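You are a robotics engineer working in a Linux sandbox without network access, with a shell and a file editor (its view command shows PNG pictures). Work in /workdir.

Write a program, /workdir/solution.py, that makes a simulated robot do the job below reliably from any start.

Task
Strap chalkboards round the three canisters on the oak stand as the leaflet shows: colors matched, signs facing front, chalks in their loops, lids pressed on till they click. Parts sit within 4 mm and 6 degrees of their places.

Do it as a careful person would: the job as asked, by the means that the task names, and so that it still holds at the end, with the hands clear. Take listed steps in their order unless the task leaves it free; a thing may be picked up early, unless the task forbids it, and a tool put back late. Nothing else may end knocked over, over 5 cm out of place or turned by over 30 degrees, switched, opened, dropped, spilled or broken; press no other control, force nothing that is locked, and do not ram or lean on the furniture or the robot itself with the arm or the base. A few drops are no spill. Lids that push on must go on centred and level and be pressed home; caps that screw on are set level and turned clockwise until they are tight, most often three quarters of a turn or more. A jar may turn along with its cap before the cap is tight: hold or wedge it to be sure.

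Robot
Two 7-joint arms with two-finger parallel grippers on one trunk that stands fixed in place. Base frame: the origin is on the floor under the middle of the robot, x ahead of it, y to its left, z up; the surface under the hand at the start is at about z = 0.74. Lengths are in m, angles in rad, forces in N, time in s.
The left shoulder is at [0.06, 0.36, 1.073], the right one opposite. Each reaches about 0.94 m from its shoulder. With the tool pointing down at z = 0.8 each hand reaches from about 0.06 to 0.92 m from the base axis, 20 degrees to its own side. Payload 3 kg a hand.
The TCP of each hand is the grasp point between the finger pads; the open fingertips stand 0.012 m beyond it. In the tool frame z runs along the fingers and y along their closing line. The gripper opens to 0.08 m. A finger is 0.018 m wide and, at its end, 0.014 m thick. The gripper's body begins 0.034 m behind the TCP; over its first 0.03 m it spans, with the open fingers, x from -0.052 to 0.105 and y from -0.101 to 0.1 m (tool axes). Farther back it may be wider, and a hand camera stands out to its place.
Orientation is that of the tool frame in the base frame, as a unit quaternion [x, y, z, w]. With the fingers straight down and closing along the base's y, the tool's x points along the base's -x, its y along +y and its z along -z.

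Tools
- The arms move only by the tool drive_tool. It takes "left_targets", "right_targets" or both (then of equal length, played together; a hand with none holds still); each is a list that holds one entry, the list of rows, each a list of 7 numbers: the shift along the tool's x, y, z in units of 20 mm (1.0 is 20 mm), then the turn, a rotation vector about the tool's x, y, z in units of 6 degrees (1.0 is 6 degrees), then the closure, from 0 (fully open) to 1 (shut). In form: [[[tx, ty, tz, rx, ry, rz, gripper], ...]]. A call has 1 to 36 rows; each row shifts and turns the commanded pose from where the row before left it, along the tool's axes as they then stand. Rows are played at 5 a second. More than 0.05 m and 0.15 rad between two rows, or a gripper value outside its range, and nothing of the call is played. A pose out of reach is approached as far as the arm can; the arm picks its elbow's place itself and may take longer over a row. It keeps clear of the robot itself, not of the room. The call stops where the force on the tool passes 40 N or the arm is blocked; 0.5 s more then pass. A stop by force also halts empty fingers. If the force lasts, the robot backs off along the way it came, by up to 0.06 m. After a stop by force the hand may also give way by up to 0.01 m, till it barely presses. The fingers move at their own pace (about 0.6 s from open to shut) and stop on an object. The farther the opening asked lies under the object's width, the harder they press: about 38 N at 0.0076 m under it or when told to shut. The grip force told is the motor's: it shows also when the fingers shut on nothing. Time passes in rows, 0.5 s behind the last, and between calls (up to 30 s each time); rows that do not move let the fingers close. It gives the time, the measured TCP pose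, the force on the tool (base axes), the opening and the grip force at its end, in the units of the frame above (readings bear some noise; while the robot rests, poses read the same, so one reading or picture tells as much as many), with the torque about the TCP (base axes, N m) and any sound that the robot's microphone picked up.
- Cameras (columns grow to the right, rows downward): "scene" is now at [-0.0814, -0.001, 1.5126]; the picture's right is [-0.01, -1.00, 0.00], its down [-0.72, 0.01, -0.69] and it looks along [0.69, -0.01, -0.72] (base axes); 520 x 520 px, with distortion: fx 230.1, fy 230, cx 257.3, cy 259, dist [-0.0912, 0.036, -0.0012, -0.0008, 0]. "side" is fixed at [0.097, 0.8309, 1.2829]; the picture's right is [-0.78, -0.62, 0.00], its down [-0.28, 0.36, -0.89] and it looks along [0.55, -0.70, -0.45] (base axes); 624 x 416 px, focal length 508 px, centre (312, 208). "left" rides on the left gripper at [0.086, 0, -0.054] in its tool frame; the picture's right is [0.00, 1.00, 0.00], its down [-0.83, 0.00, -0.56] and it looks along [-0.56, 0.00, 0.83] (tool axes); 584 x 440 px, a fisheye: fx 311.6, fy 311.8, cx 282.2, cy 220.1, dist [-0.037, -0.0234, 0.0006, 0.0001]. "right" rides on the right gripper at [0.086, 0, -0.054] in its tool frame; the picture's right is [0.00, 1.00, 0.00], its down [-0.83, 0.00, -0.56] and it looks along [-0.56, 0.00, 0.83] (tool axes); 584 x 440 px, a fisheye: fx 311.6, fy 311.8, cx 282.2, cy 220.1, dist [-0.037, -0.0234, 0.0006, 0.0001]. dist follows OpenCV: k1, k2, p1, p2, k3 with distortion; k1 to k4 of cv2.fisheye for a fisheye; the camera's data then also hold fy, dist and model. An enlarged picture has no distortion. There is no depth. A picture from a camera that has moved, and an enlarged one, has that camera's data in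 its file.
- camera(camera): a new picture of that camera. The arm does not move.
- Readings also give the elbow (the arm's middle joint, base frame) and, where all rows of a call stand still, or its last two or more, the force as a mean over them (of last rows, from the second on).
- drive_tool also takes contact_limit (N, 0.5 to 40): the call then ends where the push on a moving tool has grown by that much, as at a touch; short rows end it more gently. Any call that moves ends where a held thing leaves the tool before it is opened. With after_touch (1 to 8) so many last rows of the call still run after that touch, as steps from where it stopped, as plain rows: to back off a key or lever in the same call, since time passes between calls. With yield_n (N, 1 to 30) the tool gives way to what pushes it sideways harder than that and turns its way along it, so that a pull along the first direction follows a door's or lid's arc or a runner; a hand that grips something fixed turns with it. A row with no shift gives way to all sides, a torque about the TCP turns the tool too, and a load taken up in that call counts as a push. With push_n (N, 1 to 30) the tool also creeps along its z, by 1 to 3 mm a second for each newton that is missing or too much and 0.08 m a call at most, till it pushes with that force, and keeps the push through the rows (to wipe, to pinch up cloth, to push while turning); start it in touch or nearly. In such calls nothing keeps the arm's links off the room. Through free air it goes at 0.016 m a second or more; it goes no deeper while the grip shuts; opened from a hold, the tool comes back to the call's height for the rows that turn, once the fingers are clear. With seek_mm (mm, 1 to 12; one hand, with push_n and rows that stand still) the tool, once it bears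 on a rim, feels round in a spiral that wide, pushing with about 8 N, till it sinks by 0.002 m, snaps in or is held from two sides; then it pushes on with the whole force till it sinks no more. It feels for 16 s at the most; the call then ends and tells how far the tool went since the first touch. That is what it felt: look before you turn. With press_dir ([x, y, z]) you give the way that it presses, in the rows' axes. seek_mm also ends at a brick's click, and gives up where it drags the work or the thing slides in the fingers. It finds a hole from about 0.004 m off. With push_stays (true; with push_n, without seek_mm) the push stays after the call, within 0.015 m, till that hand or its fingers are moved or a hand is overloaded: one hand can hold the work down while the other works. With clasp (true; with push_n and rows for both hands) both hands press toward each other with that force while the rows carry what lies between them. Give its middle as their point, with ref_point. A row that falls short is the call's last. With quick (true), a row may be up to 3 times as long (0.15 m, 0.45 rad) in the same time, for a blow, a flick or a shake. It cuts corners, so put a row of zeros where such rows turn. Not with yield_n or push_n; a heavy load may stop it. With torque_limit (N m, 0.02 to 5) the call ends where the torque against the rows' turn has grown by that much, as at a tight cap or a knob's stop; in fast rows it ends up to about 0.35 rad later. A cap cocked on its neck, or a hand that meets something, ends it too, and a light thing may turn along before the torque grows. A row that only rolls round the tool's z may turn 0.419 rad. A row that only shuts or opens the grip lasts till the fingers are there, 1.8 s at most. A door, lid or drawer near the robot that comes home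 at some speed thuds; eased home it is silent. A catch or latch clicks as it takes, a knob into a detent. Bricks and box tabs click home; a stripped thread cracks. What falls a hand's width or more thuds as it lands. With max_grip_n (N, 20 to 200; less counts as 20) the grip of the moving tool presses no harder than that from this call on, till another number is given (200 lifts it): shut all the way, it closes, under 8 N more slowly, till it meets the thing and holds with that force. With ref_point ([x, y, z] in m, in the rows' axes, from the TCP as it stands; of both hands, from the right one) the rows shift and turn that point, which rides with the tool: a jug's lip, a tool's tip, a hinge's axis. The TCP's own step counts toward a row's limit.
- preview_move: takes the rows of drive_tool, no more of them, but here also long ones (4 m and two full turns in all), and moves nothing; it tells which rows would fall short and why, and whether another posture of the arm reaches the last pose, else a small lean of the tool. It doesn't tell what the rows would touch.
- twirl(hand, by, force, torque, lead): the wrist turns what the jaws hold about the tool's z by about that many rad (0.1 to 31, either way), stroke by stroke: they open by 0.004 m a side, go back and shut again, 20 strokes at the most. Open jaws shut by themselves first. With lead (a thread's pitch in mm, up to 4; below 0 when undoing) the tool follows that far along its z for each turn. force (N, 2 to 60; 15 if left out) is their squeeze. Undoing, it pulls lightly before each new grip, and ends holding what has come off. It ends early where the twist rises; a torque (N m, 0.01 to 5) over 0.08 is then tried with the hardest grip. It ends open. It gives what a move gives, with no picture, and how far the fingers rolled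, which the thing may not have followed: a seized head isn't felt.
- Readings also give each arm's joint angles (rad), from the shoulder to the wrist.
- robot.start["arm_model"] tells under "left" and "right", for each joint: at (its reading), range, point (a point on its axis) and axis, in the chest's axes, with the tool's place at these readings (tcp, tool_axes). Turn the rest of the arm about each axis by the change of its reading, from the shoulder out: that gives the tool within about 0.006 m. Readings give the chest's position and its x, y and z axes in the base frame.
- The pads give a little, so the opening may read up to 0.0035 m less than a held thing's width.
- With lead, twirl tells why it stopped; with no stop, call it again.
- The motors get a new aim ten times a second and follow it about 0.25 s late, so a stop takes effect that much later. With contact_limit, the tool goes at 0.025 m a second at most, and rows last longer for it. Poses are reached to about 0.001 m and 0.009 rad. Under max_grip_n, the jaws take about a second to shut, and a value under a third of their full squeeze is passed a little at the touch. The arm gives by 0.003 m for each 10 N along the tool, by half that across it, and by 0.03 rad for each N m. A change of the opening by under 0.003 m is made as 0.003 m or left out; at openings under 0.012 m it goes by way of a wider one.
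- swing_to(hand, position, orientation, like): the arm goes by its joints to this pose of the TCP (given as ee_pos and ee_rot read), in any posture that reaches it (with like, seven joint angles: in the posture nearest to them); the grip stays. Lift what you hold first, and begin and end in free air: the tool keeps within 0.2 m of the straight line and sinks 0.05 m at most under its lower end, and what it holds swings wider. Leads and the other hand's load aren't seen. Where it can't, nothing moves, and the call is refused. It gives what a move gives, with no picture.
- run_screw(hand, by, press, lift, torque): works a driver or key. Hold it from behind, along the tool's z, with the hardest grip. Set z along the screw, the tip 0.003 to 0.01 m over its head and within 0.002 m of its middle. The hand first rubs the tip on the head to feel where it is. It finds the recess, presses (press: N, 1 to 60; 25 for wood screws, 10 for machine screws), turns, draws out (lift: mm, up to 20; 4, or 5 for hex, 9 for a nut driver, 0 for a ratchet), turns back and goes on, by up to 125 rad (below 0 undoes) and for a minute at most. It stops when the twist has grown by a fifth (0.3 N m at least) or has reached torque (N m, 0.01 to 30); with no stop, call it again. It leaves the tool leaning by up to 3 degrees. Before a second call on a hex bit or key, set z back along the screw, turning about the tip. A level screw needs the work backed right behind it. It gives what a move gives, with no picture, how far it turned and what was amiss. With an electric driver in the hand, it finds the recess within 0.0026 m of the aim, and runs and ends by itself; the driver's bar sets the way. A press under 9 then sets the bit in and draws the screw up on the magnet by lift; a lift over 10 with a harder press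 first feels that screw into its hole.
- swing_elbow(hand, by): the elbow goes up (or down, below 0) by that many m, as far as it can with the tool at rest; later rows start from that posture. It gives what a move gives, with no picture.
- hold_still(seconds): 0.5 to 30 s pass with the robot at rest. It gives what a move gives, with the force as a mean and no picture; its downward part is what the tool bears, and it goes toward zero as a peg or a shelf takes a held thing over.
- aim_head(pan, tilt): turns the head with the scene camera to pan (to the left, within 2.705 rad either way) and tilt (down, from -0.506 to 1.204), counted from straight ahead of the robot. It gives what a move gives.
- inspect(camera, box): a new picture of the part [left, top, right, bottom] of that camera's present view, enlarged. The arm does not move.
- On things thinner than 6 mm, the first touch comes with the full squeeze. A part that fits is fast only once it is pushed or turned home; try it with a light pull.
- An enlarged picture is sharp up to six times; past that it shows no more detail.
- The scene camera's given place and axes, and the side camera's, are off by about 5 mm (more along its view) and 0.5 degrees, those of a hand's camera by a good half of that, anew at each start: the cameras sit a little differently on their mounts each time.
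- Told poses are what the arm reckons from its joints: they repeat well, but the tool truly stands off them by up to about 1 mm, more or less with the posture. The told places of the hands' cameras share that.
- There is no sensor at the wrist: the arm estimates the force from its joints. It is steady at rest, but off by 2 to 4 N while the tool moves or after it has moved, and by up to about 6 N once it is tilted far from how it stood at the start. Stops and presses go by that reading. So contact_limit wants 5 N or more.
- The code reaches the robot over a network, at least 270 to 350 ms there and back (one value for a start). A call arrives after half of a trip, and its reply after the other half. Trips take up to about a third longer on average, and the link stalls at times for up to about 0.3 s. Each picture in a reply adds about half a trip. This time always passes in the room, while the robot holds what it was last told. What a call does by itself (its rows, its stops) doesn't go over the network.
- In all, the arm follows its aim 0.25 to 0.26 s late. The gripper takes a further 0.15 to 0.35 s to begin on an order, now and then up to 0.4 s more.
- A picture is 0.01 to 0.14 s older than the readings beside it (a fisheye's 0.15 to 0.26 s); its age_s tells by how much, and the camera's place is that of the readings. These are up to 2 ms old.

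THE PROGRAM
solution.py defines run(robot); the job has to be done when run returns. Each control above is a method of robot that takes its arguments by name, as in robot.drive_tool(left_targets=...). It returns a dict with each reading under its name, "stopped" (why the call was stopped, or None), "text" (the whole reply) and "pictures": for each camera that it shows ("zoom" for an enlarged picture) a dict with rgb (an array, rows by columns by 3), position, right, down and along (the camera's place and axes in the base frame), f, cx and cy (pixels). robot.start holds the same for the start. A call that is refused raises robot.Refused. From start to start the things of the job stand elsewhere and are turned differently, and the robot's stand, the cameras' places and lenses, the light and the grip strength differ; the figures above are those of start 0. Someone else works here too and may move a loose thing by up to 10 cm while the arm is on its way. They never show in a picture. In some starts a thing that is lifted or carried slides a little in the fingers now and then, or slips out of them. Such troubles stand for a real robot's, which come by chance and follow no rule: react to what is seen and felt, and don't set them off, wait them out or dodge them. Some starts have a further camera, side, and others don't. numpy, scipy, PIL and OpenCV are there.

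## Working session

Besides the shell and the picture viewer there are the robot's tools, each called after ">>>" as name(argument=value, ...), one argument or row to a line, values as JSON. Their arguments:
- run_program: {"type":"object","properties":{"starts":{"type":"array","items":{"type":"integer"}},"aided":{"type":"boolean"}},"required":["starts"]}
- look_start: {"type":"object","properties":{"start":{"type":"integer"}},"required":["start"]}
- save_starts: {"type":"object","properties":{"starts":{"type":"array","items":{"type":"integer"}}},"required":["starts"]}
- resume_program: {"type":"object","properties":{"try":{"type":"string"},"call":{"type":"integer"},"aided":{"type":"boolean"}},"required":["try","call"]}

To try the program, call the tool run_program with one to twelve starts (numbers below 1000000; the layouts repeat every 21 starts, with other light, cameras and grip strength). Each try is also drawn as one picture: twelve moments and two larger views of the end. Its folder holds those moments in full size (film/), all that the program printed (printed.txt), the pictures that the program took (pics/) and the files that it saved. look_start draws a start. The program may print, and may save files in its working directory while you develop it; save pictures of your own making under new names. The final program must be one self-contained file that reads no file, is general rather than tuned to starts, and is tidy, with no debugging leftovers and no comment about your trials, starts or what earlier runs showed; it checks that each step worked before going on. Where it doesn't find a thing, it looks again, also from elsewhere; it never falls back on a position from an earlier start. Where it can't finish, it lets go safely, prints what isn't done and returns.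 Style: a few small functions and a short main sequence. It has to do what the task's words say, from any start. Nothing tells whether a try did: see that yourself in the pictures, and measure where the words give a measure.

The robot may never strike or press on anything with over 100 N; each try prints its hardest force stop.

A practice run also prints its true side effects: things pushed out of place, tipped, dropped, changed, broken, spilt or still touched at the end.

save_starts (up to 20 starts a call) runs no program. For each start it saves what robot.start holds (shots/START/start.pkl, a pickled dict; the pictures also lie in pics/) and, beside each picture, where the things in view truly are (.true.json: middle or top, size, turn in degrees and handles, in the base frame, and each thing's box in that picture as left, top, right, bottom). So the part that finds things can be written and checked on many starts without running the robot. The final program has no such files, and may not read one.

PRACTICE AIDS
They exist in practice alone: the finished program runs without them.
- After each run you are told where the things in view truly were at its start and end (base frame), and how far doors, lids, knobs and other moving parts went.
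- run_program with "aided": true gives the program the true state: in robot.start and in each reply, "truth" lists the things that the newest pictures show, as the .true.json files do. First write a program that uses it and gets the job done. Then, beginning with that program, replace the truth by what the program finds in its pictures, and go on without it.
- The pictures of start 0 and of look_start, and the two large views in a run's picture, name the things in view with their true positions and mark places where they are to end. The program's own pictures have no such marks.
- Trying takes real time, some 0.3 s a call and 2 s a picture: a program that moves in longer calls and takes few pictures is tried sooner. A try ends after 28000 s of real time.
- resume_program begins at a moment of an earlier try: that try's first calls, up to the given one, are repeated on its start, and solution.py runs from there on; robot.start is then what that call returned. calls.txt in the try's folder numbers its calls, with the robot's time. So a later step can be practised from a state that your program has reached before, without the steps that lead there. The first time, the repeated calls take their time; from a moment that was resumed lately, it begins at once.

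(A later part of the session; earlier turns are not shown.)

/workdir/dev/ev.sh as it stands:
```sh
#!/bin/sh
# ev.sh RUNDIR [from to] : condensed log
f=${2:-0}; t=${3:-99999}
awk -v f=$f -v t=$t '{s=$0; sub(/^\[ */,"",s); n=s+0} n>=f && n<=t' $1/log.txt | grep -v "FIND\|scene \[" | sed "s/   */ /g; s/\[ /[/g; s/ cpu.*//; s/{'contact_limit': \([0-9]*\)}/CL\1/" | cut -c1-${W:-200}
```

>>> run_program(
  starts=[130,133,136,137,140,141],
  aided=true,
)

```text
start 130: the program ran to its end; ended at 2017 s after 921 calls; force stops 0; side effects: none; picture: runs/025_start130/film.png
truly, at the start (base frame, m): oak stand middle [0.776, -0.073, 0.758], turned -89.0 degrees; green enamel canister middle [0.655, 0.188, 0.785], turned -90.0 degrees; leather strap middle [0.893, -0.349, 0.749], turned -76.0 degrees; green bordered chalkboard middle [0.575, -0.136, 0.8], turned -95.0 degrees; yellow chalk middle [0.498, -0.232, 0.776], turned -93.0 degrees; pink enamel canister middle [0.778, 0.192, 0.785], turned 146.0 degrees; leather strap middle [0.726, -0.339, 0.749], turned -96.0 degrees; pink bordered chalkboard middle [0.595, 0.073, 0.8], turned -95.0 degrees; yellow chalk middle [0.496, -0.272, 0.776], turned -93.0 degrees; blue enamel canister middle [0.55, 0.212, 0.785], turned -90.0 degrees; leather strap middle [0.546, -0.442, 0.749], turned -65.0 degrees; blue bordered chalkboard middle [0.585, -0.031, 0.8], turned -95.0 degrees; yellow chalk middle [0.494, -0.312, 0.776], turned -93.0 degrees; green knobbed lid middle [0.783, 0.343, 0.758], turned 2.0 degrees; pink knobbed lid middle [0.551, 0.349, 0.758], turned 5.0 degrees; blue knobbed lid middle [0.669, 0.366, 0.758], turned -9.0 degrees
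truly, at the end (base frame, m): oak stand middle [0.777, -0.072, 0.758], turned -89.0 degrees; green enamel canister middle [0.771, 0.044, 0.795], turned -120.0 degrees; leather strap middle [0.77, -0.197, 0.811], turned -90.0 degrees; green bordered chalkboard middle [0.719, 0.044, 0.82], turned -89.0 degrees; yellow chalk middle [0.772, -0.127, 0.836], turned -106.0 degrees; pink enamel canister middle [0.773, -0.073, 0.795], turned -171.0 degrees; leather strap middle [0.768, 0.036, 0.811], turned -89.0 degrees; pink bordered chalkboard middle [0.72, -0.073, 0.82], turned -90.0 degrees; yellow chalk middle [0.774, -0.242, 0.836], turned 157.0 degrees; blue enamel canister middle [0.774, -0.189, 0.795], turned -130.0 degrees; leather strap middle [0.769, -0.082, 0.811], turned -90.0 degrees; blue bordered chalkboard middle [0.722, -0.19, 0.82], turned -90.0 degrees; yellow chalk middle [0.773, -0.008, 0.836], turned 10.0 degrees; green knobbed lid middle [0.771, 0.044, 0.851], turned -65.0 degrees; pink knobbed lid middle [0.773, -0.073, 0.851], turned -158.0 degrees; blue knobbed lid middle [0.774, -0.189, 0.851], turned -48.0 degrees
[78 160] Setback: the canister (pink) is not where it was seen
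[227 434] Setback: the left arm was stopped: the held thing left the tool (made)
[333 732] Setback: the right arm was stopped: the held thing left the tool (made)
[441 1010] Setback: the right arm was stopped: the held thing left the tool (made)
[643 1460] Setback: the right arm was stopped: the held thing left the tool (made)
[720 1612] Setback: the chalk (green) would not go into its place
[823 1819] Setback: the right arm was stopped: the held thing left the tool (made)
[879 1911] Setback: the right arm was stopped: the held thing left the tool (made)
[920 2016] The set is complete.

start 133: the program ran to its end; ended at 2052 s after 856 calls; force stops 0; side effects: none; picture: runs/025_start133/film.png
truly, at the start (base frame, m): oak stand middle [0.823, 0.036, 0.758], turned -87.0 degrees; green enamel canister middle [0.694, 0.29, 0.785], turned -87.0 degrees; leather strap middle [0.842, -0.3, 0.749], turned -76.0 degrees; green bordered chalkboard middle [0.602, -0.037, 0.8], turned -97.0 degrees; yellow chalk middle [0.578, -0.173, 0.776], turned -109.0 degrees; pink enamel canister middle [0.841, 0.29, 0.785], turned -98.0 degrees; leather strap middle [0.687, -0.243, 0.749], turned -94.0 degrees; pink bordered chalkboard middle [0.627, 0.171, 0.8], turned -97.0 degrees; yellow chalk middle [0.565, -0.211, 0.776], turned -109.0 degrees; blue enamel canister middle [0.576, 0.304, 0.785], turned -93.0 degrees; leather strap middle [0.637, -0.441, 0.749], turned -78.0 degrees; blue bordered chalkboard middle [0.614, 0.067, 0.8], turned -97.0 degrees; yellow chalk middle [0.552, -0.249, 0.776], turned -109.0 degrees; green knobbed lid middle [0.902, 0.413, 0.758], turned 1.0 degrees; pink knobbed lid middle [0.598, 0.442, 0.758], turned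 5.0 degrees; blue knobbed lid middle [0.741, 0.416, 0.758], turned -15.0 degrees
truly, at the end (base frame, m): oak stand middle [0.824, 0.036, 0.758], turned -87.0 degrees; green enamel canister middle [0.812, 0.152, 0.795], turned -120.0 degrees; leather strap middle [0.809, 0.143, 0.811], turned -85.0 degrees; green bordered chalkboard middle [0.67, 0.23, 0.754], turned 168.0 degrees; yellow chalk middle [0.817, 0.099, 0.836], turned -161.0 degrees; pink enamel canister middle [0.819, 0.037, 0.795], turned -114.0 degrees; leather strap middle [0.816, 0.029, 0.811], turned -87.0 degrees; pink bordered chalkboard middle [0.767, 0.035, 0.82], turned -87.0 degrees; yellow chalk middle [0.831, -0.133, 0.836], turned 59.0 degrees; blue enamel canister middle [0.827, -0.081, 0.795], turned -120.0 degrees; leather strap middle [0.824, -0.089, 0.811], turned -86.0 degrees; blue bordered chalkboard middle [0.775, -0.084, 0.82], turned -86.0 degrees; yellow chalk middle [0.822, -0.015, 0.836], turned 33.0 degrees; green knobbed lid middle [0.812, 0.152, 0.851], turned 42.0 degrees; pink knobbed lid middle [0.819, 0.037, 0.851], turned -146.0 degrees; blue knobbed lid middle [0.827, -0.081, 0.851], turned -144.0 degrees
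[233 452] Setback: the left arm was stopped: the held thing left the tool (made)
[342 759] Setback: the left arm was stopped: the held thing left the tool (made)
[449 1065] Setback: the right arm was stopped: the held thing left the tool (made)
[627 1497] Setback: the left arm was stopped: the held thing left the tool (made)
[730 1752] Setback: the right arm was stopped: the held thing left the tool (made)
[786 1853] Setback: the right arm was stopped: the held thing left the tool (made)
[855 2051] The set is complete.

start 136: the program ran to its end; ended at 1944 s after 814 calls; force stops 0; side effects: none; picture: runs/025_start136/film.png
truly, at the start (base frame, m): oak stand middle [0.813, -0.048, 0.758], turned -88.0 degrees; green enamel canister middle [0.691, 0.239, 0.785], turned -93.0 degrees; leather strap middle [0.907, -0.316, 0.749], turned -82.0 degrees; green bordered chalkboard middle [0.622, -0.086, 0.8], turned -90.0 degrees; yellow chalk middle [0.557, -0.195, 0.776], turned -71.0 degrees; pink enamel canister middle [0.86, 0.25, 0.785], turned -103.0 degrees; leather strap middle [0.74, -0.318, 0.749], turned -102.0 degrees; pink bordered chalkboard middle [0.621, 0.124, 0.8], turned -90.0 degrees; yellow chalk middle [0.57, -0.233, 0.776], turned -71.0 degrees; blue enamel canister middle [0.565, 0.251, 0.785], turned -91.0 degrees; leather strap middle [0.673, -0.459, 0.749], turned -104.0 degrees; blue bordered chalkboard middle [0.621, 0.019, 0.8], turned -90.0 degrees; yellow chalk middle [0.584, -0.271, 0.776], turned -71.0 degrees; green knobbed lid middle [0.826, 0.408, 0.758], turned 24.0 degrees; pink knobbed lid middle [0.583, 0.391, 0.758], turned -9.0 degrees; blue knobbed lid middle [0.708, 0.395, 0.758], turned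 -9.0 degrees
truly, at the end (base frame, m): oak stand middle [0.813, -0.048, 0.758], turned -88.0 degrees; green enamel canister middle [0.805, 0.068, 0.795], turned -138.0 degrees; leather strap middle [0.809, -0.172, 0.811], turned -89.0 degrees; green bordered chalkboard middle [0.753, 0.066, 0.82], turned -89.0 degrees; yellow chalk middle [0.806, 0.014, 0.836], turned -7.0 degrees; pink enamel canister middle [0.808, -0.048, 0.795], turned -116.0 degrees; leather strap middle [0.802, 0.059, 0.811], turned -89.0 degrees; pink bordered chalkboard middle [0.76, -0.165, 0.82], turned -89.0 degrees; yellow chalk middle [0.814, -0.217, 0.836], turned -42.0 degrees; blue enamel canister middle [0.813, -0.164, 0.795], turned -145.0 degrees; leather strap middle [0.805, -0.056, 0.811], turned -89.0 degrees; blue bordered chalkboard middle [0.711, -0.057, 0.745], turned -72.0 degrees; yellow chalk middle [0.81, -0.101, 0.836], turned -90.0 degrees; green knobbed lid middle [0.805, 0.068, 0.851], turned -44.0 degrees; pink knobbed lid middle [0.808, -0.048, 0.851], turned -173.0 degrees; blue knobbed lid middle [0.813, -0.164, 0.851], turned -93.0 degrees
[231 427] Setback: the right arm was stopped: the held thing left the tool (made)
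[248 490] Setback: no hand can take the chalkboard (pink) to its place
[270 540] Setback: the right arm was stopped: the held thing left the tool (made)
[458 1124] Setback: the chalkboard (pink) was not found
[557 1440] Setback: the chalkboard (pink) was not found
[723 1725] Setback: the right arm was stopped: the held thing left the tool (made)
[813 1943] Not done: chalkboard (pink)

start 137: the program ran to its end; ended at 1423 s after 690 calls; force stops 0; side effects: none; picture: runs/025_start137/film.png
truly, at the start (base frame, m): oak stand middle [0.767, -0.117, 0.758], turned -91.0 degrees; green enamel canister middle [0.642, 0.146, 0.785], turned -94.0 degrees; leather strap middle [0.843, -0.447, 0.749], turned 68.0 degrees; green bordered chalkboard middle [0.595, -0.195, 0.8], turned -93.0 degrees; yellow chalk middle [0.499, -0.299, 0.776], turned -81.0 degrees; pink enamel canister middle [0.795, 0.142, 0.785], turned -89.0 degrees; leather strap middle [0.629, -0.388, 0.749], turned -103.0 degrees; pink bordered chalkboard middle [0.605, 0.015, 0.8], turned -93.0 degrees; yellow chalk middle [0.505, -0.338, 0.776], turned -81.0 degrees; blue enamel canister middle [0.519, 0.147, 0.785], turned -97.0 degrees; leather strap middle [0.567, -0.562, 0.749], turned -53.0 degrees; blue bordered chalkboard middle [0.6, -0.09, 0.8], turned -93.0 degrees; yellow chalk middle [0.511, -0.378, 0.776], turned -81.0 degrees; green knobbed lid middle [0.819, 0.274, 0.758], turned -28.0 degrees; pink knobbed lid middle [0.539, 0.311, 0.758], turned 22.0 degrees; blue knobbed lid middle [0.666, 0.265, 0.758], turned 19.0 degrees
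truly, at the end (base frame, m): oak stand middle [0.768, -0.117, 0.758], turned -91.0 degrees; green enamel canister middle [0.765, -0.001, 0.795], turned -136.0 degrees; leather strap middle [0.758, -0.241, 0.811], turned -90.0 degrees; green bordered chalkboard middle [0.714, 0.0, 0.82], turned -91.0 degrees; yellow chalk middle [0.763, -0.285, 0.836], turned -50.0 degrees; pink enamel canister middle [0.763, -0.117, 0.795], turned -101.0 degrees; leather strap middle [0.761, -0.008, 0.811], turned -91.0 degrees; pink bordered chalkboard middle [0.711, -0.116, 0.82], turned -91.0 degrees; yellow chalk middle [0.763, -0.17, 0.836], turned -41.0 degrees; blue enamel canister middle [0.762, -0.234, 0.795], turned -130.0 degrees; leather strap middle [0.76, -0.125, 0.811], turned -91.0 degrees; blue bordered chalkboard middle [0.71, -0.233, 0.82], turned -90.0 degrees; yellow chalk middle [0.765, -0.053, 0.836], turned -63.0 degrees; green knobbed lid middle [0.765, -0.001, 0.851], turned -46.0 degrees; pink knobbed lid middle [0.763, -0.117, 0.851], turned -83.0 degrees; blue knobbed lid middle [0.762, -0.234, 0.851], turned -32.0 degrees
[56 128] Setback: the canister (green) is not where it was seen
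[284 551] Setback: the right arm was stopped: the held thing left the tool (made)
[544 1097] Setback: the right arm was stopped: the held thing left the tool (made)
[600 1193] Setback: the right arm was stopped: the held thing left the tool (made)
[689 1422] The set is complete.

start 140: the program ran to its end; ended at 1274 s after 570 calls; force stops 0; side effects: none; picture: runs/025_start140/film.png
truly, at the start (base frame, m): oak stand middle [0.776, -0.023, 0.758], turned -87.0 degrees; green enamel canister middle [0.705, 0.238, 0.785], turned -90.0 degrees; leather strap middle [0.876, -0.305, 0.749], turned -120.0 degrees; green bordered chalkboard middle [0.594, -0.09, 0.8], turned -90.0 degrees; yellow chalk middle [0.551, -0.225, 0.776], turned -82.0 degrees; pink enamel canister middle [0.833, 0.262, 0.785], turned -88.0 degrees; leather strap middle [0.725, -0.303, 0.749], turned -82.0 degrees; pink bordered chalkboard middle [0.594, 0.12, 0.8], turned -90.0 degrees; yellow chalk middle [0.556, -0.265, 0.776], turned -82.0 degrees; blue enamel canister middle [0.569, 0.244, 0.785], turned 112.0 degrees; leather strap middle [0.67, -0.455, 0.749], turned -106.0 degrees; blue bordered chalkboard middle [0.594, 0.015, 0.8], turned -90.0 degrees; yellow chalk middle [0.562, -0.305, 0.776], turned -82.0 degrees; green knobbed lid middle [0.845, 0.378, 0.758], turned -16.0 degrees; pink knobbed lid middle [0.569, 0.389, 0.758], turned -3.0 degrees; blue knobbed lid middle [0.707, 0.383, 0.758], turned 18.0 degrees
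truly, at the end (base frame, m): oak stand middle [0.776, -0.023, 0.758], turned -87.0 degrees; green enamel canister middle [0.767, 0.094, 0.795], turned -105.0 degrees; leather strap middle [0.776, -0.148, 0.811], turned -87.0 degrees; green bordered chalkboard middle [0.715, 0.091, 0.82], turned -87.0 degrees; yellow chalk middle [0.77, 0.041, 0.836], turned -16.0 degrees; pink enamel canister middle [0.773, -0.023, 0.795], turned -102.0 degrees; leather strap middle [0.77, -0.032, 0.811], turned -87.0 degrees; pink bordered chalkboard middle [0.721, -0.027, 0.82], turned -87.0 degrees; yellow chalk middle [0.782, -0.192, 0.836], turned -155.0 degrees; blue enamel canister middle [0.778, -0.139, 0.795], turned 40.0 degrees; leather strap middle [0.764, 0.086, 0.811], turned -87.0 degrees; blue bordered chalkboard middle [0.727, -0.142, 0.82], turned -87.0 degrees; yellow chalk middle [0.776, -0.076, 0.836], turned -70.0 degrees; green knobbed lid middle [0.767, 0.094, 0.851], turned -80.0 degrees; pink knobbed lid middle [0.773, -0.023, 0.851], turned -166.0 degrees; blue knobbed lid middle [0.778, -0.139, 0.851], turned -125.0 degrees
[258 495] Setback: the right arm was stopped: the held thing left the tool (made)
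[485 1038] Setback: the right arm was stopped: the held thing left the tool (made)
[569 1273] The set is complete.

start 141: the program ran to its end; ended at 1450 s after 614 calls; force stops 0; side effects: none; picture: runs/025_start141/film.png
truly, at the start (base frame, m): oak stand middle [0.752, -0.094, 0.758], turned -89.0 degrees; green enamel canister middle [0.695, 0.2, 0.785], turned -97.0 degrees; leather strap middle [0.818, -0.405, 0.749], turned -90.0 degrees; green bordered chalkboard middle [0.642, -0.134, 0.8], turned -90.0 degrees; yellow chalk middle [0.544, -0.164, 0.776], turned -84.0 degrees; pink enamel canister middle [0.82, 0.206, 0.785], turned -88.0 degrees; leather strap middle [0.671, -0.362, 0.749], turned -93.0 degrees; pink bordered chalkboard middle [0.642, 0.076, 0.8], turned -90.0 degrees; yellow chalk middle [0.548, -0.204, 0.776], turned -84.0 degrees; blue enamel canister middle [0.579, 0.202, 0.785], turned -96.0 degrees; leather strap middle [0.674, -0.533, 0.749], turned -103.0 degrees; blue bordered chalkboard middle [0.642, -0.029, 0.8], turned -90.0 degrees; yellow chalk middle [0.553, -0.244, 0.776], turned -84.0 degrees; green knobbed lid middle [0.839, 0.356, 0.758], turned 17.0 degrees; pink knobbed lid middle [0.588, 0.324, 0.758], turned 25.0 degrees; blue knobbed lid middle [0.71, 0.354, 0.758], turned 6.0 degrees
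truly, at the end (base frame, m): oak stand middle [0.752, -0.094, 0.758], turned -89.0 degrees; green enamel canister middle [0.747, 0.022, 0.795], turned -111.0 degrees; leather strap middle [0.748, -0.22, 0.811], turned -91.0 degrees; green bordered chalkboard middle [0.67, 0.013, 0.77], turned -84.0 degrees; yellow chalk middle [0.752, -0.265, 0.836], turned -85.0 degrees; pink enamel canister middle [0.749, -0.094, 0.795], turned -131.0 degrees; leather strap middle [0.744, 0.013, 0.811], turned -89.0 degrees; pink bordered chalkboard middle [0.67, 0.074, 0.773], turned -175.0 degrees; yellow chalk middle [0.749, -0.148, 0.836], turned -80.0 degrees; blue enamel canister middle [0.751, -0.211, 0.795], turned -133.0 degrees; leather strap middle [0.745, -0.103, 0.811], turned -90.0 degrees; blue bordered chalkboard middle [0.671, -0.081, 0.771], turned -89.0 degrees; yellow chalk middle [0.749, -0.032, 0.836], turned -62.0 degrees; green knobbed lid middle [0.747, 0.022, 0.851], turned 56.0 degrees; pink knobbed lid middle [0.749, -0.094, 0.851], turned -68.0 degrees; blue knobbed lid middle [0.751, -0.211, 0.851], turned -19.0 degrees
[218 401] Setback: the right arm was stopped: the held thing left the tool (made)
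[235 466] Setback: no hand can take the chalkboard (green) to its place
[257 507] Setback: the right arm was stopped: the held thing left the tool (made)
[274 572] Setback: no hand can take the chalkboard (pink) to its place
[296 610] Setback: the right arm was stopped: the held thing left the tool (made)
[313 674] Setback: no hand can take the chalkboard (blue) to its place
[330 742] Setback: no hand can take the chalkboard (green) to its place
[347 810] Setback: no hand can take the chalkboard (pink) to its place
[364 876] Setback: no hand can take the chalkboard (blue) to its place
[381 944] Setback: no hand can take the chalkboard (green) to its place
[398 1013] Setback: no hand can take the chalkboard (pink) to its place
[415 1080] Setback: no hand can take the chalkboard (blue) to its place
[449 1149] Setback: the lid (pink) is not where it was seen
[613 1450] Not done: chalkboard (green), chalkboard (pink), chalkboard (blue)
```

```bash
cd /workdir; python3 dev/sum.py runs/025_start* | cut -c1-600; grep -n -E "DROPPED|HUNT|PLAN_PART chalkb|MISFIT chalkb|PRINT|HAND_OVER" runs/025_start133/log.txt | cut -c1-230
```

```text
025_start130 worst 1.5 16 seen; car 1.4/0/0 stp 1.4/1/0 chd 1.3/1/3 chk 3.0/0/180 lid 1.4/0/0 | own 2.1 2.3 2.1 2.3 2.8
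     78 canist-p !!canister (pink) is not where it was seen | 227 chalkb-g !!SLIP | 333 chalkb-p !!SLIP | 441 chalkb-b !!SLIP | 643 chalk-g !!SLIP | 671 chalk-g SLID[5,-4,0] | 675 chalk-g CATCH10 | 681 chalk-g CATCH10 | 689 chalk-g CATCH11 | 697 chalk-g CATCH10 | 705 chalk-g CATCH11 | 713 chalk-g CATCH10 | 716 chalk-g SLID[1,-1,9] | 720 chalk-g !!chalk (green) would not go into its place | 823 chalk-p !!SLIP | 879 chalk-b !!SLIP
025_start133 worst 3.2 16 seen; car 2.0/0/0 stp 1.9/2/0 chd 139.1/105/107 chk 2.2/0/0 lid 2.0/0/0 | own 2.0 4.8 5.0 2.3 3.5
     233 chalkb-g !!SLIP | 342 chalkb-p !!SLIP | 449 chalkb-b !!SLIP | 627 chalk-g !!SLIP | 730 chalk-p !!SLIP | 786 chalk-b !!SLIP
025_start136 worst 1.3 16 seen; car 1.0/0/0 stp 1.2/1/0 chd 141.3/16/90 chk 1.5/0/180 lid 1.0/0/0 | own 2.2 3.3 2.7 2.1 3.1
     231 chalkb-p !!SLIP | 248 chalkb-p !!Setback: no hand can take the chalkboard (pink) to its place | 270 chalkb-b !!SLIP | 458 chalkb-b !!chalkboard (pink) was not found | 557 chalkb-b !!chalkboard (pink) was not found | 723 chalk-b !!SLIP | 813 chalk-b !!Not done: chalkboard (pink)
025_start137 worst 1.3 16 seen; car 1.1/0/0 stp 1.5/1/0 chd 1.0/1/3 chk 2.0/0/180 lid 1.1/0/0 | own 1.1 2.2 1.8 1.0 2.8
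     56 canist-g !!canister (green) is not where it was seen | 252 chalkb-g SLID[-0,4,-0] | 284 chalkb-p !!SLIP | 349 chalkb-p SLID[3,1,3] | 544 chalk-p !!SLIP | 600 chalk-b !!SLIP
025_start140 worst 1.6 16 seen; car 1.7/0/0 stp 2.9/0/0 chd 1.7/0/3 chk 1.6/0/0 lid 1.7/0/0 | own 2.1 3.1 2.5 2.1 3.5
     258 chalkb-b !!SLIP | 485 chalk-b !!SLIP
025_start141 worst 2.3 16 seen; car 1.4/0/0 stp 2.6/2/0 chd 177.3/86/90 chk 2.6/0/0 lid 1.4/0/0 | own 2.4 3.1 2.2 2.9
     218 chalkb-g !!SLIP | 235 chalkb-g !!Setback: no hand can take the chalkboard (green) to its place | 257 chalkb-p !!SLIP | 274 chalkb-p !!Setback: no hand can take the chalkboard (pink) to its place | 296 chalkb-b !!SLIP | 313 chalkb-b !!Setback: no hand can take the chalkboard (blue) to its place | 330 chalkb-g !!Setback: no hand can take the chalkboard (green) to its place | 347 chalkb-p !!Setback: no hand can take the chalkboard (pink) to its place | 364 chalkb-b !!Setback: no hand can take the chalkboard (blue) to its place | 381 chalkb-g !!Setback: no hand can take the chalkboard (gr
257:[213  415.6] PLAN_PART chalkboard (green) cost 0.0 left 3.6/0 goal [756.06 147.06 824.33   0.44  -0.26 -86.56] on strap (green) cpu 0.2
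273:[233  452.4] DROPPED chalkboard (green) [731.8 126.8 953.2] {'centre': [0.744, 0.085, 0.751], 'yaw': -78.0, 'tilt': 69, 'foot_top_z': [0.733, 0.77]} stand [823.07  35.41 -86.72]
275:[233  452.4] PRINT Setback: the left arm was stopped: the held thing left the tool (made)
296:[250  518.4] HUNT chalkboard (green) [743.88  83.97 752.17] tilt 69 az 13 cpu 45.7
297:[250  518.4] PLAN_PART chalkboard (green) cost 36.7 left 66/28 goal [703.07 295.41 747.43 -69.28  69.28 -69.28] on None cpu 16.1
342:[287  636.4] HUNT chalkboard (green) [704.17 295.62 745.1 ] tilt 90 az 0 cpu 46.5
343:[287  636.4] PLAN_PART chalkboard (green) cost 22.4 left 66/0 > right 66/28 goal [756.06 147.06 824.33   0.44  -0.26 -86.56] on strap (green) cpu 10.7
365:[303  686.4] HAND_OVER chalkboard (green) [-12.27   0.    23.14 111.72 111.72  27.69] cpu 0.9
415:[318  717.0] MISFIT chalkboard (green) 0.65 True [-0.03 -0.37 -0.65  2.26 -0.6  -0.02]
419:[323  724.2] PLAN_PART chalkboard (pink) cost 0.7 left 3.6/-10 goal [764.01  33.04 824.02   0.75   0.02 -86.65] on strap (pink) cpu 0.2
434:[342  759.1] DROPPED chalkboard (pink) [718.6  71.3 956.2] {'centre': [0.73, 0.121, 0.749], 'yaw': -83.0, 'tilt': 73, 'foot_top_z': [0.734, 0.765]} stand [823.07  35.41 -86.72]
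436:[342  759.1] PRINT Setback: the left arm was stopped: the held thing left the tool (made)
457:[359  823.9] HUNT chalkboard (pink) [729.54 120.01 749.62] tilt 73 az 7 cpu 46.7
458:[359  823.9] PLAN_PART chalkboard (pink) cost 28.0 right 66/21 goal [ 703.07 -224.59  747.43  -69.28   69.28  -69.28] on None cpu 27.3
524:[392  948.9] HUNT chalkboard (pink) [ 700.23 -223.05  745.53] tilt 90 az -7 cpu 30.9
525:[392  948.9] PLAN_PART chalkboard (pink) cost 9.2 right 66/0 > left 3.6/0 goal [764.01  33.04 824.02   0.75   0.02 -86.65] on strap (pink) cpu 7.7
543:[408  992.0] HAND_OVER chalkboard (pink) [  -0.53    0.     32.96   -0.   -179.98   -0.  ] cpu 0.4
569:[424 1021.3] MISFIT chalkboard (pink) 0.90 True [ 0.39 -0.63 -0.64  2.68  0.7   0.06]
573:[429 1028.3] PLAN_PART chalkboard (blue) cost 0.3 right 3.6/0 goal [770.11 -82.88 824.27  -0.1    0.4  -86.85] on strap (blue) cpu 0.2
589:[449 1065.3] DROPPED chalkboard (blue) [763.  -83.8 951.3] {'centre': [0.694, -0.104, 0.745], 'yaw': -89.0, 'tilt': 90, 'foot_top_z': [0.74, 0.749]} stand [823.07  35.41 -86.72]
591:[449 1065.3] PRINT Setback: the right arm was stopped: the held thing left the tool (made)
608:[466 1131.4] HUNT chalkboard (blue) [ 694.02 -104.14  744.94] tilt 89 az -179 cpu 39.0
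609:[466 1131.4] PLAN_PART chalkboard (blue) cost 11.8 left 13.5/28 goal [583.07 295.41 741.67  69.28  69.28  69.28] on None cpu 8.0
674:[499 1240.1] HUNT chalkboard (blue) [582.01 296.15 744.9 ] tilt 90 az 0 cpu 45.0
675:[499 1240.1] PLAN_PART chalkboard (blue) cost 8.9 left 13.5/0 > right 3.6/-10 goal [770.11 -82.88 824.27  -0.1    0.4  -86.85] on strap (blue) cpu 8.5
725:[515 1289.8] HAND_OVER chalkboard (blue) [  5.83   0.    33.02 179.29  -0.   -15.93] cpu 2.7
746:[529 1316.2] MISFIT chalkboard (blue) 0.57 True [-0.17 -0.52 -0.29  3.24 -0.29 -0.03]
872:[627 1497.1] DROPPED chalk (green) [645.5 -89.9 982.8] {'centre': [0.656, -0.09, 0.745], 'yaw': -48.0, 'tilt': 90, 'foot_top_z': [0.738, 0.752]} stand [823.07  35.41 -86.72]
874:[627 1497.1] PRINT Setback: the left arm was stopped: the held thing left the tool (made)
893:[644 1532.6] HUNT chalk (green) [654.86 -90.96 744.99] tilt 90 az 42 cpu 2.5
930:[677 1626.3] HUNT chalk (green) [ 702.15 -245.9   745.49] tilt 89 az -179 cpu 2.7
950:[694 1686.6] HAND_OVER chalk (green) [-10.27   0.    57.33   0.   169.95   0.  ] cpu 0.2
985:[730 1752.0] DROPPED chalk (pink) [ 569.3 -231.5  980. ] {'centre': [0.552, -0.249, 0.776], 'yaw': -106.0, 'tilt': 0, 'foot_top_z': [0.745, 0.807]} stand [823.07  35.41 -86.72]
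987:[730 1752.0] PRINT Setback: the right arm was stopped: the held thing left the tool (made)
1007:[747 1784.1] HUNT chalk (pink) [ 551.05 -249.27  774.08] tilt 1 az 28 cpu 2.3
1054:[786 1853.2] DROPPED chalk (blue) [ 748.1 -150.7  974.8] {'centre': [0.737, -0.134, 0.745], 'yaw': -76.0, 'tilt': 90, 'foot_top_z': [0.738, 0.752]} stand [823.07  35.41 -86.72]
1056:[786 1853.2] PRINT Setback: the right arm was stopped: the held thing left the tool (made)
1075:[803 1889.9] HUNT chalk (blue) [ 735.31 -134.27  745.35] tilt 89 az -166 cpu 2.5
1114:[836 1986.6] HUNT chalk (blue) [ 603.24 -347.01  745.31] tilt 90 az 180 cpu 3.3
1149:[855 2051.3] PRINT The set is complete.
```

View /workdir/runs/025_start133/film.png

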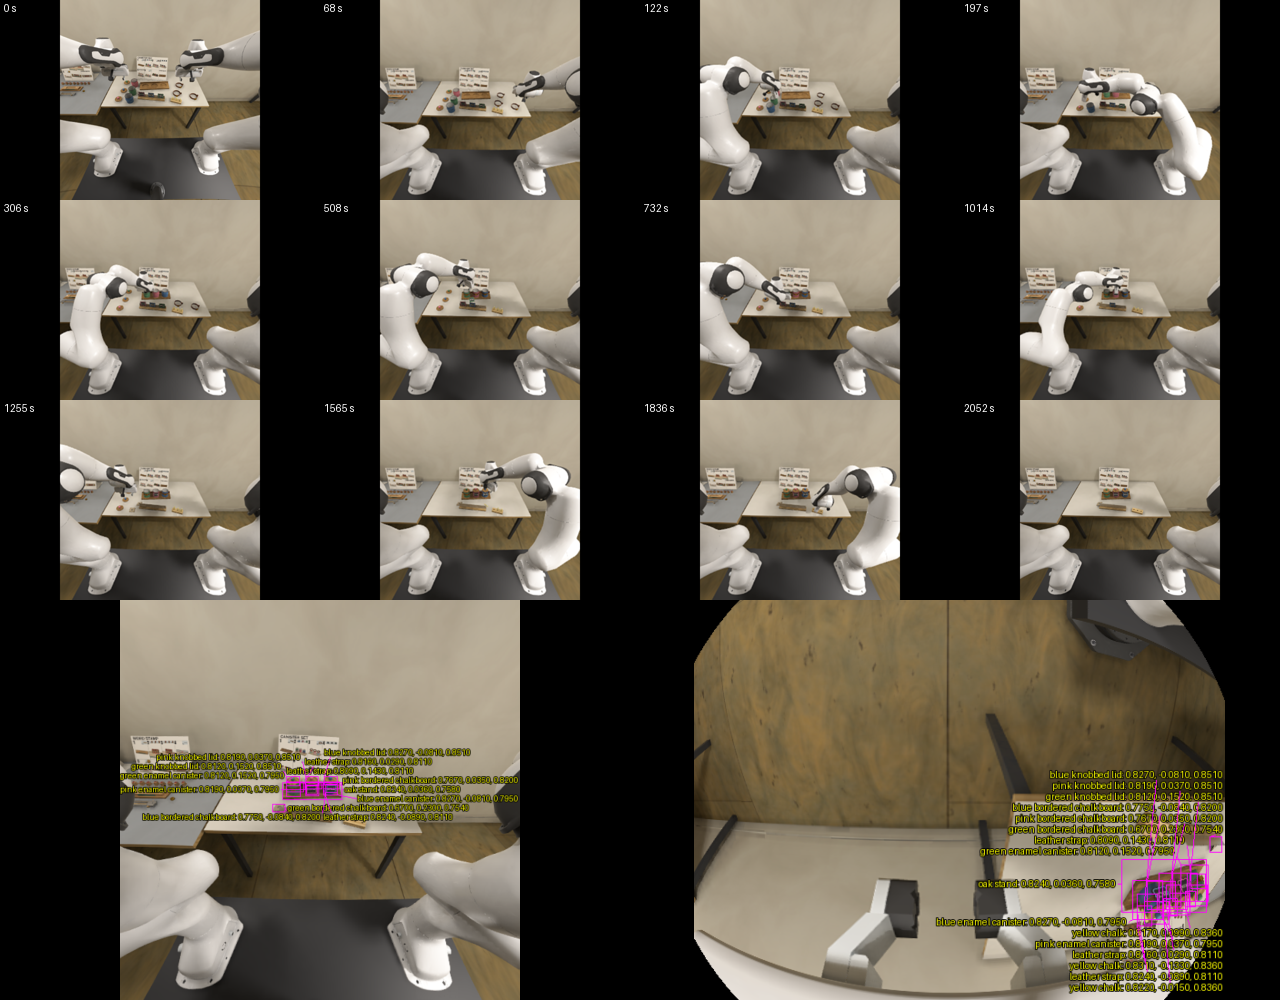

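```bash
cd /workdir; W=200 dev/ev.sh runs/025_start133 359 376 | cut -c1-200; ls runs/025_start133/v | tr '\n' ' ' | cut -c1-100
```

```text
[359 823.9] SWING left [300. 700.4 1098.1] [-0.9 -0.4 -0. 2.4 -0. 1.1 -0.9] [-1. 0. 0. 2.2 0. 0.9 -1. ] 
[359 823.9] HUNT chalkboard (pink) [729.54 120.01 749.62] tilt 73 az 7
[359 823.9] PLAN_PART chalkboard (pink) cost 28.0 right 66/21 goal [703.07 -224.59 747.43 -69.28 69.28 -69.28] on None
[360 857.9] SWING right [736.5 122.4 974.3] [0.8 0.8 -0.3 1.4 -0.3 0.4 -2.5] [0.6 0. 0. 2.2 0. 0.9 -2.8] 
[361 859.9] drive r 5 [737.7 121.1 830.8] F [-1.7 1.5 1.2] gap 78.3 
[362 859.9] fit#635 chalkboard (pink) right [362] share 0.79 moved [-0.1 1.37 -0.08 0.28 -0.04 0.21] at [728.59 121.35 752.29 -59.66 51.9 -71.64]
[363 861.9] drive r 1 [737.3 122.6 795.3] F [0.1 1.3 -0.6] gap 78.3 
[364 864.1] drive r 6 [744. 122.9 769.9] F [0.4 0.5 2. ] gap 78.3 CL7 
[365 866.4] drive r 5 [744.2 123.2 770.7] F [-0.6 1. 2.2] gap 65.0 
[366 868.2] drive r 5 [743.9 122.8 815.6] F [-0.7 1.2 0. ] gap 65.0 
[367 873.5] drive r 21 [723.4 -224.9 808. ] F [0.9 1. 1.6] gap 65.0 [0.2 0.7 0. 2. -0.2 0.1 -2.9] 
[368 873.5] fit#636 chalkboard (pink) right [368] share 0.29 moved [-0.78 -0.54 -1.01 0.11 -1.18 0.24] at [702.11 -224.42 796.76 -70.21 70.11 -69.12]
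[368 873.5] fit#637 chalkboard (pink) right [368] share 0.34 moved [-0.24 0.21 -2.89 -0.08 -0.33 0.18] at [702.22 -225.19 796.4 -69.63 69.44 -69.59]
[368 873.5] fit#638 chalkboard (pink) right [368] share 0.29 moved [-0.27 -0.07 -5.28 0.24 0.6 -0.03] at [701.56 -225.02 794.32 -68.86 68.73 -69.52]
[368 873.5] fit#639 chalkboard (pink) right [368] share 0.15 moved [0.09 0.64 -2.37 -0.21 -0.01 -0.14] at [702.85 -225.72 787.92 -69.63 68.9 -69.71]
[368 873.5] fit#640 chalkboard (pink) right [368] share 0.32 moved [-2.62 -0.95 -0.59 -0.31 -1.21 0.44] at [700.51 -224.19 795.7 -70.28 70.2 -69.61]
[368 873.5] fit#641 chalkboard (pink) right [368] share 0.32 moved [-3.55 -0.29 0.49 -0.13 -3.18 0.37] at [701.46 -224.76 792.34 -65.25 66.13 -71.54]
[368 873.5] fit#642 chalkboard (pink) right [368] share 0.34 moved [-2.44 -1.02 -0.61 -0.22 5.44 0.55] at [700.38 -224.07 796.26 -71.26 71.24 -69.02]
[368 873.5] fit#643 chalkboard (pink) right [368] share 0.25 moved [-1.21 1.25 -2.51 -0.39 3.6 -0.06] at [706.92 -225.78 791.69 -53.29 55.64 -75.96]
[368 873.5] fit#644 chalkboard (pink) right [368] share 0.39 moved [-2.27 -1.01 0.95 -0.33 5.11 0.67] at [699.66 -224.11 797.91 -78.09 76.85 -65.8 ]
[368 873.5] fit#645 chalkboard (pink) right [368] share 0.28 moved [1.44 -0.46 -3.12 0.08 4.06 0.3 ] at [712.4 -223.08 790.91 -44.12 48.89 -78.17]
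[368 873.5] fit#646 chalkboard (pink) right [368] share 0.43 moved [-0.33 -1.3 2.7 -0.38 -1.84 0.5 ] at [700.54 -223.7 803.64 -92.09 87.61 -57.7 ]
[368 873.5] fit#647 chalkboard (pink) right [368] share 0.30 moved [-1.97 -0.38 -3.57 0.11 1.88 0.25] at [700.94 -224.72 792.67 -67.66 68.08 -70.22]
[368 873.5] fit#648 chalkboard (pink) right [368] share 0.25 moved [-1.08 0.83 -5.49 0.06 6.61 -0.41] at [704.96 -225.66 790.88 -57.49 58.93 -74.03]
[368 873.5] fit#649 chalkboard (pink) right [368] share 0.35 moved [-2.97 -1.21 -3.1 -0.2 4.49 0.49] at [699.18 -224.05 793.74 -72.08 71.82 -68.62]
[368 873.5] fit#650 chalkboard (pink) right [368] share 0.25 moved [6.23 0.06 -7.81 -0.13 5.17 -0.18] at [712.68 -223.73 793.93 -51.93 54.57 -76.05]
[368 873.5] fit#651 chalkboard (pink) right [368] share 0.39 moved [-1.58 -1.09 -3.24 -0.55 5.16 0.41] at [699.26 -224.2 797.05 -78.31 76.54 -65.98]
[368 873.5] fit#652 chalkboard (pink) right [368] share 0.28 moved [2.73 -1.07 -4.95 0.39 1.91 0.34] at [712.25 -222.33 788.52 -45.75 50.56 -77.48]
[368 873.5] fit#653 chalkboard (pink) right [368] share 0.38 moved [0.3 -1.27 -0.91 -0.11 -0.68 0.26] at [699.83 -223.93 801.78 -91.24 86.64 -57.97]
[368 873.5] fit#654 chalkboard (pink) right [368] share 0.17 moved [0.92 0.91 -4.42 0.03 4.83 -0.45] at [704.86 -225.79 788.55 -65.7 65.47 -71.04]
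[368 873.5] fit#655 chalkboard (pink) right [368] share 0.17 moved [1.45 1.04 -6.15 -0.26 8.77 -0.43] at [708.7 -225.46 786.89 -55.83 57.33 -74.93]
[368 873.5] fit#656 chalkboard (pink) right [368] share 0.18 moved [-3.63 -0. -2.2 0.2 1.91 -0.11] at [698.51 -225.57 788.61 -74.49 73.05 -67. ]
[368 873.5] fit#657 chalkboard (pink) right [368] share 0.13 moved [2.48 0.2 -4.37 0.03 3.07 -0.29] at [709.87 -224.3 784.9 -53.69 55.99 -75.32]
[368 873.5] fit#658 chalkboard (pink) right [368] share 0.34 moved [-3.26 -1.32 -6.61 0.11 10.11 0.39] at [698.55 -224.01 792.92 -74.01 73.36 -67.31]
[368 873.5] fit#659 chalkboard (pink) right [368] share 0.20 moved [5.58 -1.72 -5.46 0.54 -0.84 0.42] at [713.34 -221.37 785.59 -47.92 52.6 -76.78]
[368 873.5] fit#660 chalkboard (pink) right [368] share 0.37 moved [1.23 -1.3 -5.46 -0.06 1.12 -0.02] at [699.4 -224.07 800.63 -89.98 85.24 -58.8 ]
[368 873.5] MEASURE_IN_HAND chalkboard (pink) change [-0. 0. 0. -0. -0. 0.]
[369 880.1] drive r 9 [723.1 -224.4 764. ] F [0.4 0.1 1.3] gap 65.0 CL7 
[370 881.6] drive r 3 [723.7 -225. 760.1] F [0.6 0. 3.2] gap 64.8 CL6 
[370 881.6] LOWER True off [0.72 -0.33 0.38]
[371 883.8] drive r 5 [723.1 -225. 758.7] F [0.2 0.6 2.1] gap 77.8 
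[372 885.9] drive r 6 [722.8 -224.9 814.5] F [0.4 -0.6 0.1] gap 77.8 
[373 885.9] fit#661 chalkboard (pink) right [373] share 0.41 moved [-2.21 1.79 0.37 0.19 0.12 -4.76] at [700.87 -222.79 747.8 -66.92 72.95 -72.57]
[373 885.9] fit#662 chalkboard (pink) right [373] share 0.25 moved [-1.05 0. 0.51 1. 0.94 -0.28] at [704.02 -224.59 747.94 -69.1 70.65 -68.3 ]
[373 885.9] fit#663 chalkboard (pink) right [373] share 0.38 moved [-0.04 1.38 0.33 -0.57 0.39 -3.58] at [701.04 -223.21 747.77 -68.26 71.93 -72.15]
[373 885.9] fit#664 chalkboard (pink) right [373] share 0.36 moved [-1.63 -1.1 -1.15 0.86 -0.44 -1.57] at [701.44 -223.68 746.28 -67.58 70.51 -70.01]
[373 885.9] fit#665 chalkboard (pink) right [373] share 0.34 moved [-0.05 1.39 0.57 -0.86 -0.4 2.16] at [703.02 -225.2 748.01 -70.63 66.98 -68.51]
[374 889.1] drive r 5 [722.9 -224.4 975.5] F [0.6 0.5 1.9] gap 77.8 
[375 892.9] SWING right [300.1 -700.1 1098. ] [-0.9 -0.4 -0. 2.4 -0. 1.1 -0.9] [-1. 0. 0. 2.2 0. 0.9 -1. ] 
10.png 100.png 106.png 107.png 11.png 113.png 114.png 117.png 118.png 119.png 122.png 129.png 130.pn
```

```bash
cd /workdir; cat dev/sheet.py; ls runs/025_start133/v | sed 's/.png//' | sort -n | awk '$1>310 && $1<470' | tr '\n' ' '; grep -E "^\[(3[0-9][0-9]|4[0-6][0-9]) .*(drive|SWING)" runs/025_start133/log.txt | awk '{print}' | grep -E "STOP|F \[ *-?[0-9][0-9]" | cut -c1-200
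```

```text
import sys,glob
from PIL import Image, ImageDraw
cols=int(sys.argv[1]); sz=int(sys.argv[2]); fs=sys.argv[3:]
rows=(len(fs)+cols-1)//cols
W=Image.new('RGB',(sz*cols,sz*rows))
for i,f in enumerate(fs):
    im=Image.open(f).convert('RGB'); k=sz/max(im.size); im=im.resize((int(im.size[0]*k),int(im.size[1]*k)),Image.LANCZOS)
    ImageDraw.Draw(im).text((3,3),f.split('/')[-1][:-4],fill=(255,255,0))
    W.paste(im,(sz*(i%cols),sz*(i//cols)))
W.save('/tmp/a.png')
311 317 318 321 322 323 326 328 340 341 342 343 344 345 348 350 355 357 362 368 373 376 377 378 381 383 388 390 395 401 405 415 416 423 424 427 428 429 432 434 447 448 449 450 451 452 455 457 462 464 469 
```

```bash
cd /workdir/runs/025_start133/v; python3 /workdir/dev/sheet.py 4 260 318.png 322.png 344.png 348.png 362.png 377.png 415.png 428.png
```

```text
(no output)
```

View /tmp/a.png

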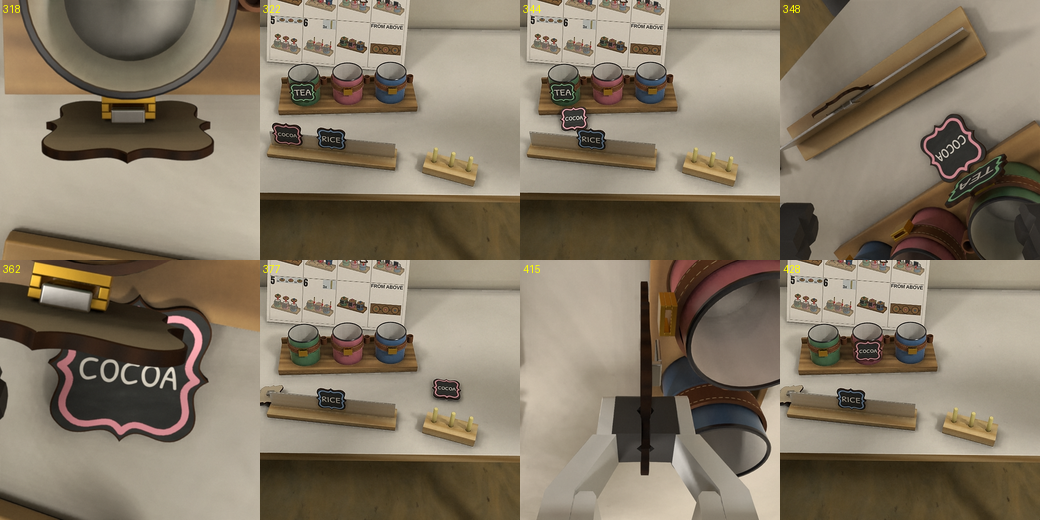

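```bash
cd /workdir; cat dev/heads.py; ls runs/025_start133/pics | head -8; ls runs/025_start133/pics | wc -l; ls runs/025_start133/pics | tail -12; grep SURVEY runs/025_start133/log.txt | tail -3 | cut -c1-100; df -h /workdir | tail -1
```

```text
# heads(run) -> list of triples of head views (calibrated mount), offline Cell
import sys; sys.path.insert(0,"/workdir/dev")
import sys,re,ast,glob,json,time,pickle
exec(''.join(open(f).read() for f in sorted(glob.glob('/workdir/src/[1-9]*.py'))))
np.set_printoptions(precision=2,suppress=True,linewidth=200)
exec(open('/workdir/dev/off.py').read().split('\n',3)[3])
def fake_arm(side):
    a=Arm.__new__(Arm); a.side=side; a.sign=1 if side=='left' else -1; a.shoulder=np.array([60,360*a.sign,1073.]); a.eye=shift(86,0,-54)@turn(y=-34)@turn(z=90); return a
def heads(run):
    log=open(run+'/log.txt').read(); m=re.findall(r'mount scene \[(.*?)\]',log)
    cam=Cam(); cam.name='scene'
    if m: cam.mount=from_step(np.array(m[-1].split(),float))
    cam.white=palest(cv2.imread(sorted(glob.glob(run+'/pics/*_scene.png'))[1])[...,::-1])
    fs=[f for f in sorted(glob.glob(run+'/pics/*_zoom.json'),key=lambda f:int(f.split('/')[-1].split('_')[0])) if json.load(open(f))['position'][2]>1.4]
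    return cam,[fs[i:i+3] for i in range(0,len(fs)-2,3)]
def view(f,cam):
    p=json.load(open(f)); p['rgb']=cv2.imread(f[:-4]+'png')[...,::-1].copy(); v=View(p,cam); v.rgb=p['rgb']; return v
def offline(cam,fs):
    c=Cell.__new__(Cell); c.parts=canister_set(); c.stand=c.parts[0]; c.level=740.; c.arms=[fake_arm('left'),fake_arm('right')]; c.head=cam
    c.views=[view(f,cam) for f in fs]; return c
def final(run):
    return ast.literal_eval([l for l in open(run+'/log.txt') if 'FINAL' in l][0].split('FINAL')[1].strip())
000_left.json
000_left.png
000_right.json
000_right.png
000_scene.json
000_scene.png
000_side.json
000_side.png
578
900_zoom.json
900_zoom.png
906_zoom.json
906_zoom.png
907_zoom.json
907_zoom.png
914_zoom.json
914_zoom.png
915_zoom.json
915_zoom.png
918_scene.json
918_scene.png
[769 1823.3] SURVEY sts:823,35,-87 chb:563,-211,-18 cpu 0.2
[789 1853.2] SURVEY sts:823,35,-87 chb:None cpu 0.6
[822 1953.7] SURVEY sts:823,35,-87 chb:573,-347,-126 cpu 0.2
/dev/vda        252G   15G   67G  18% /
```

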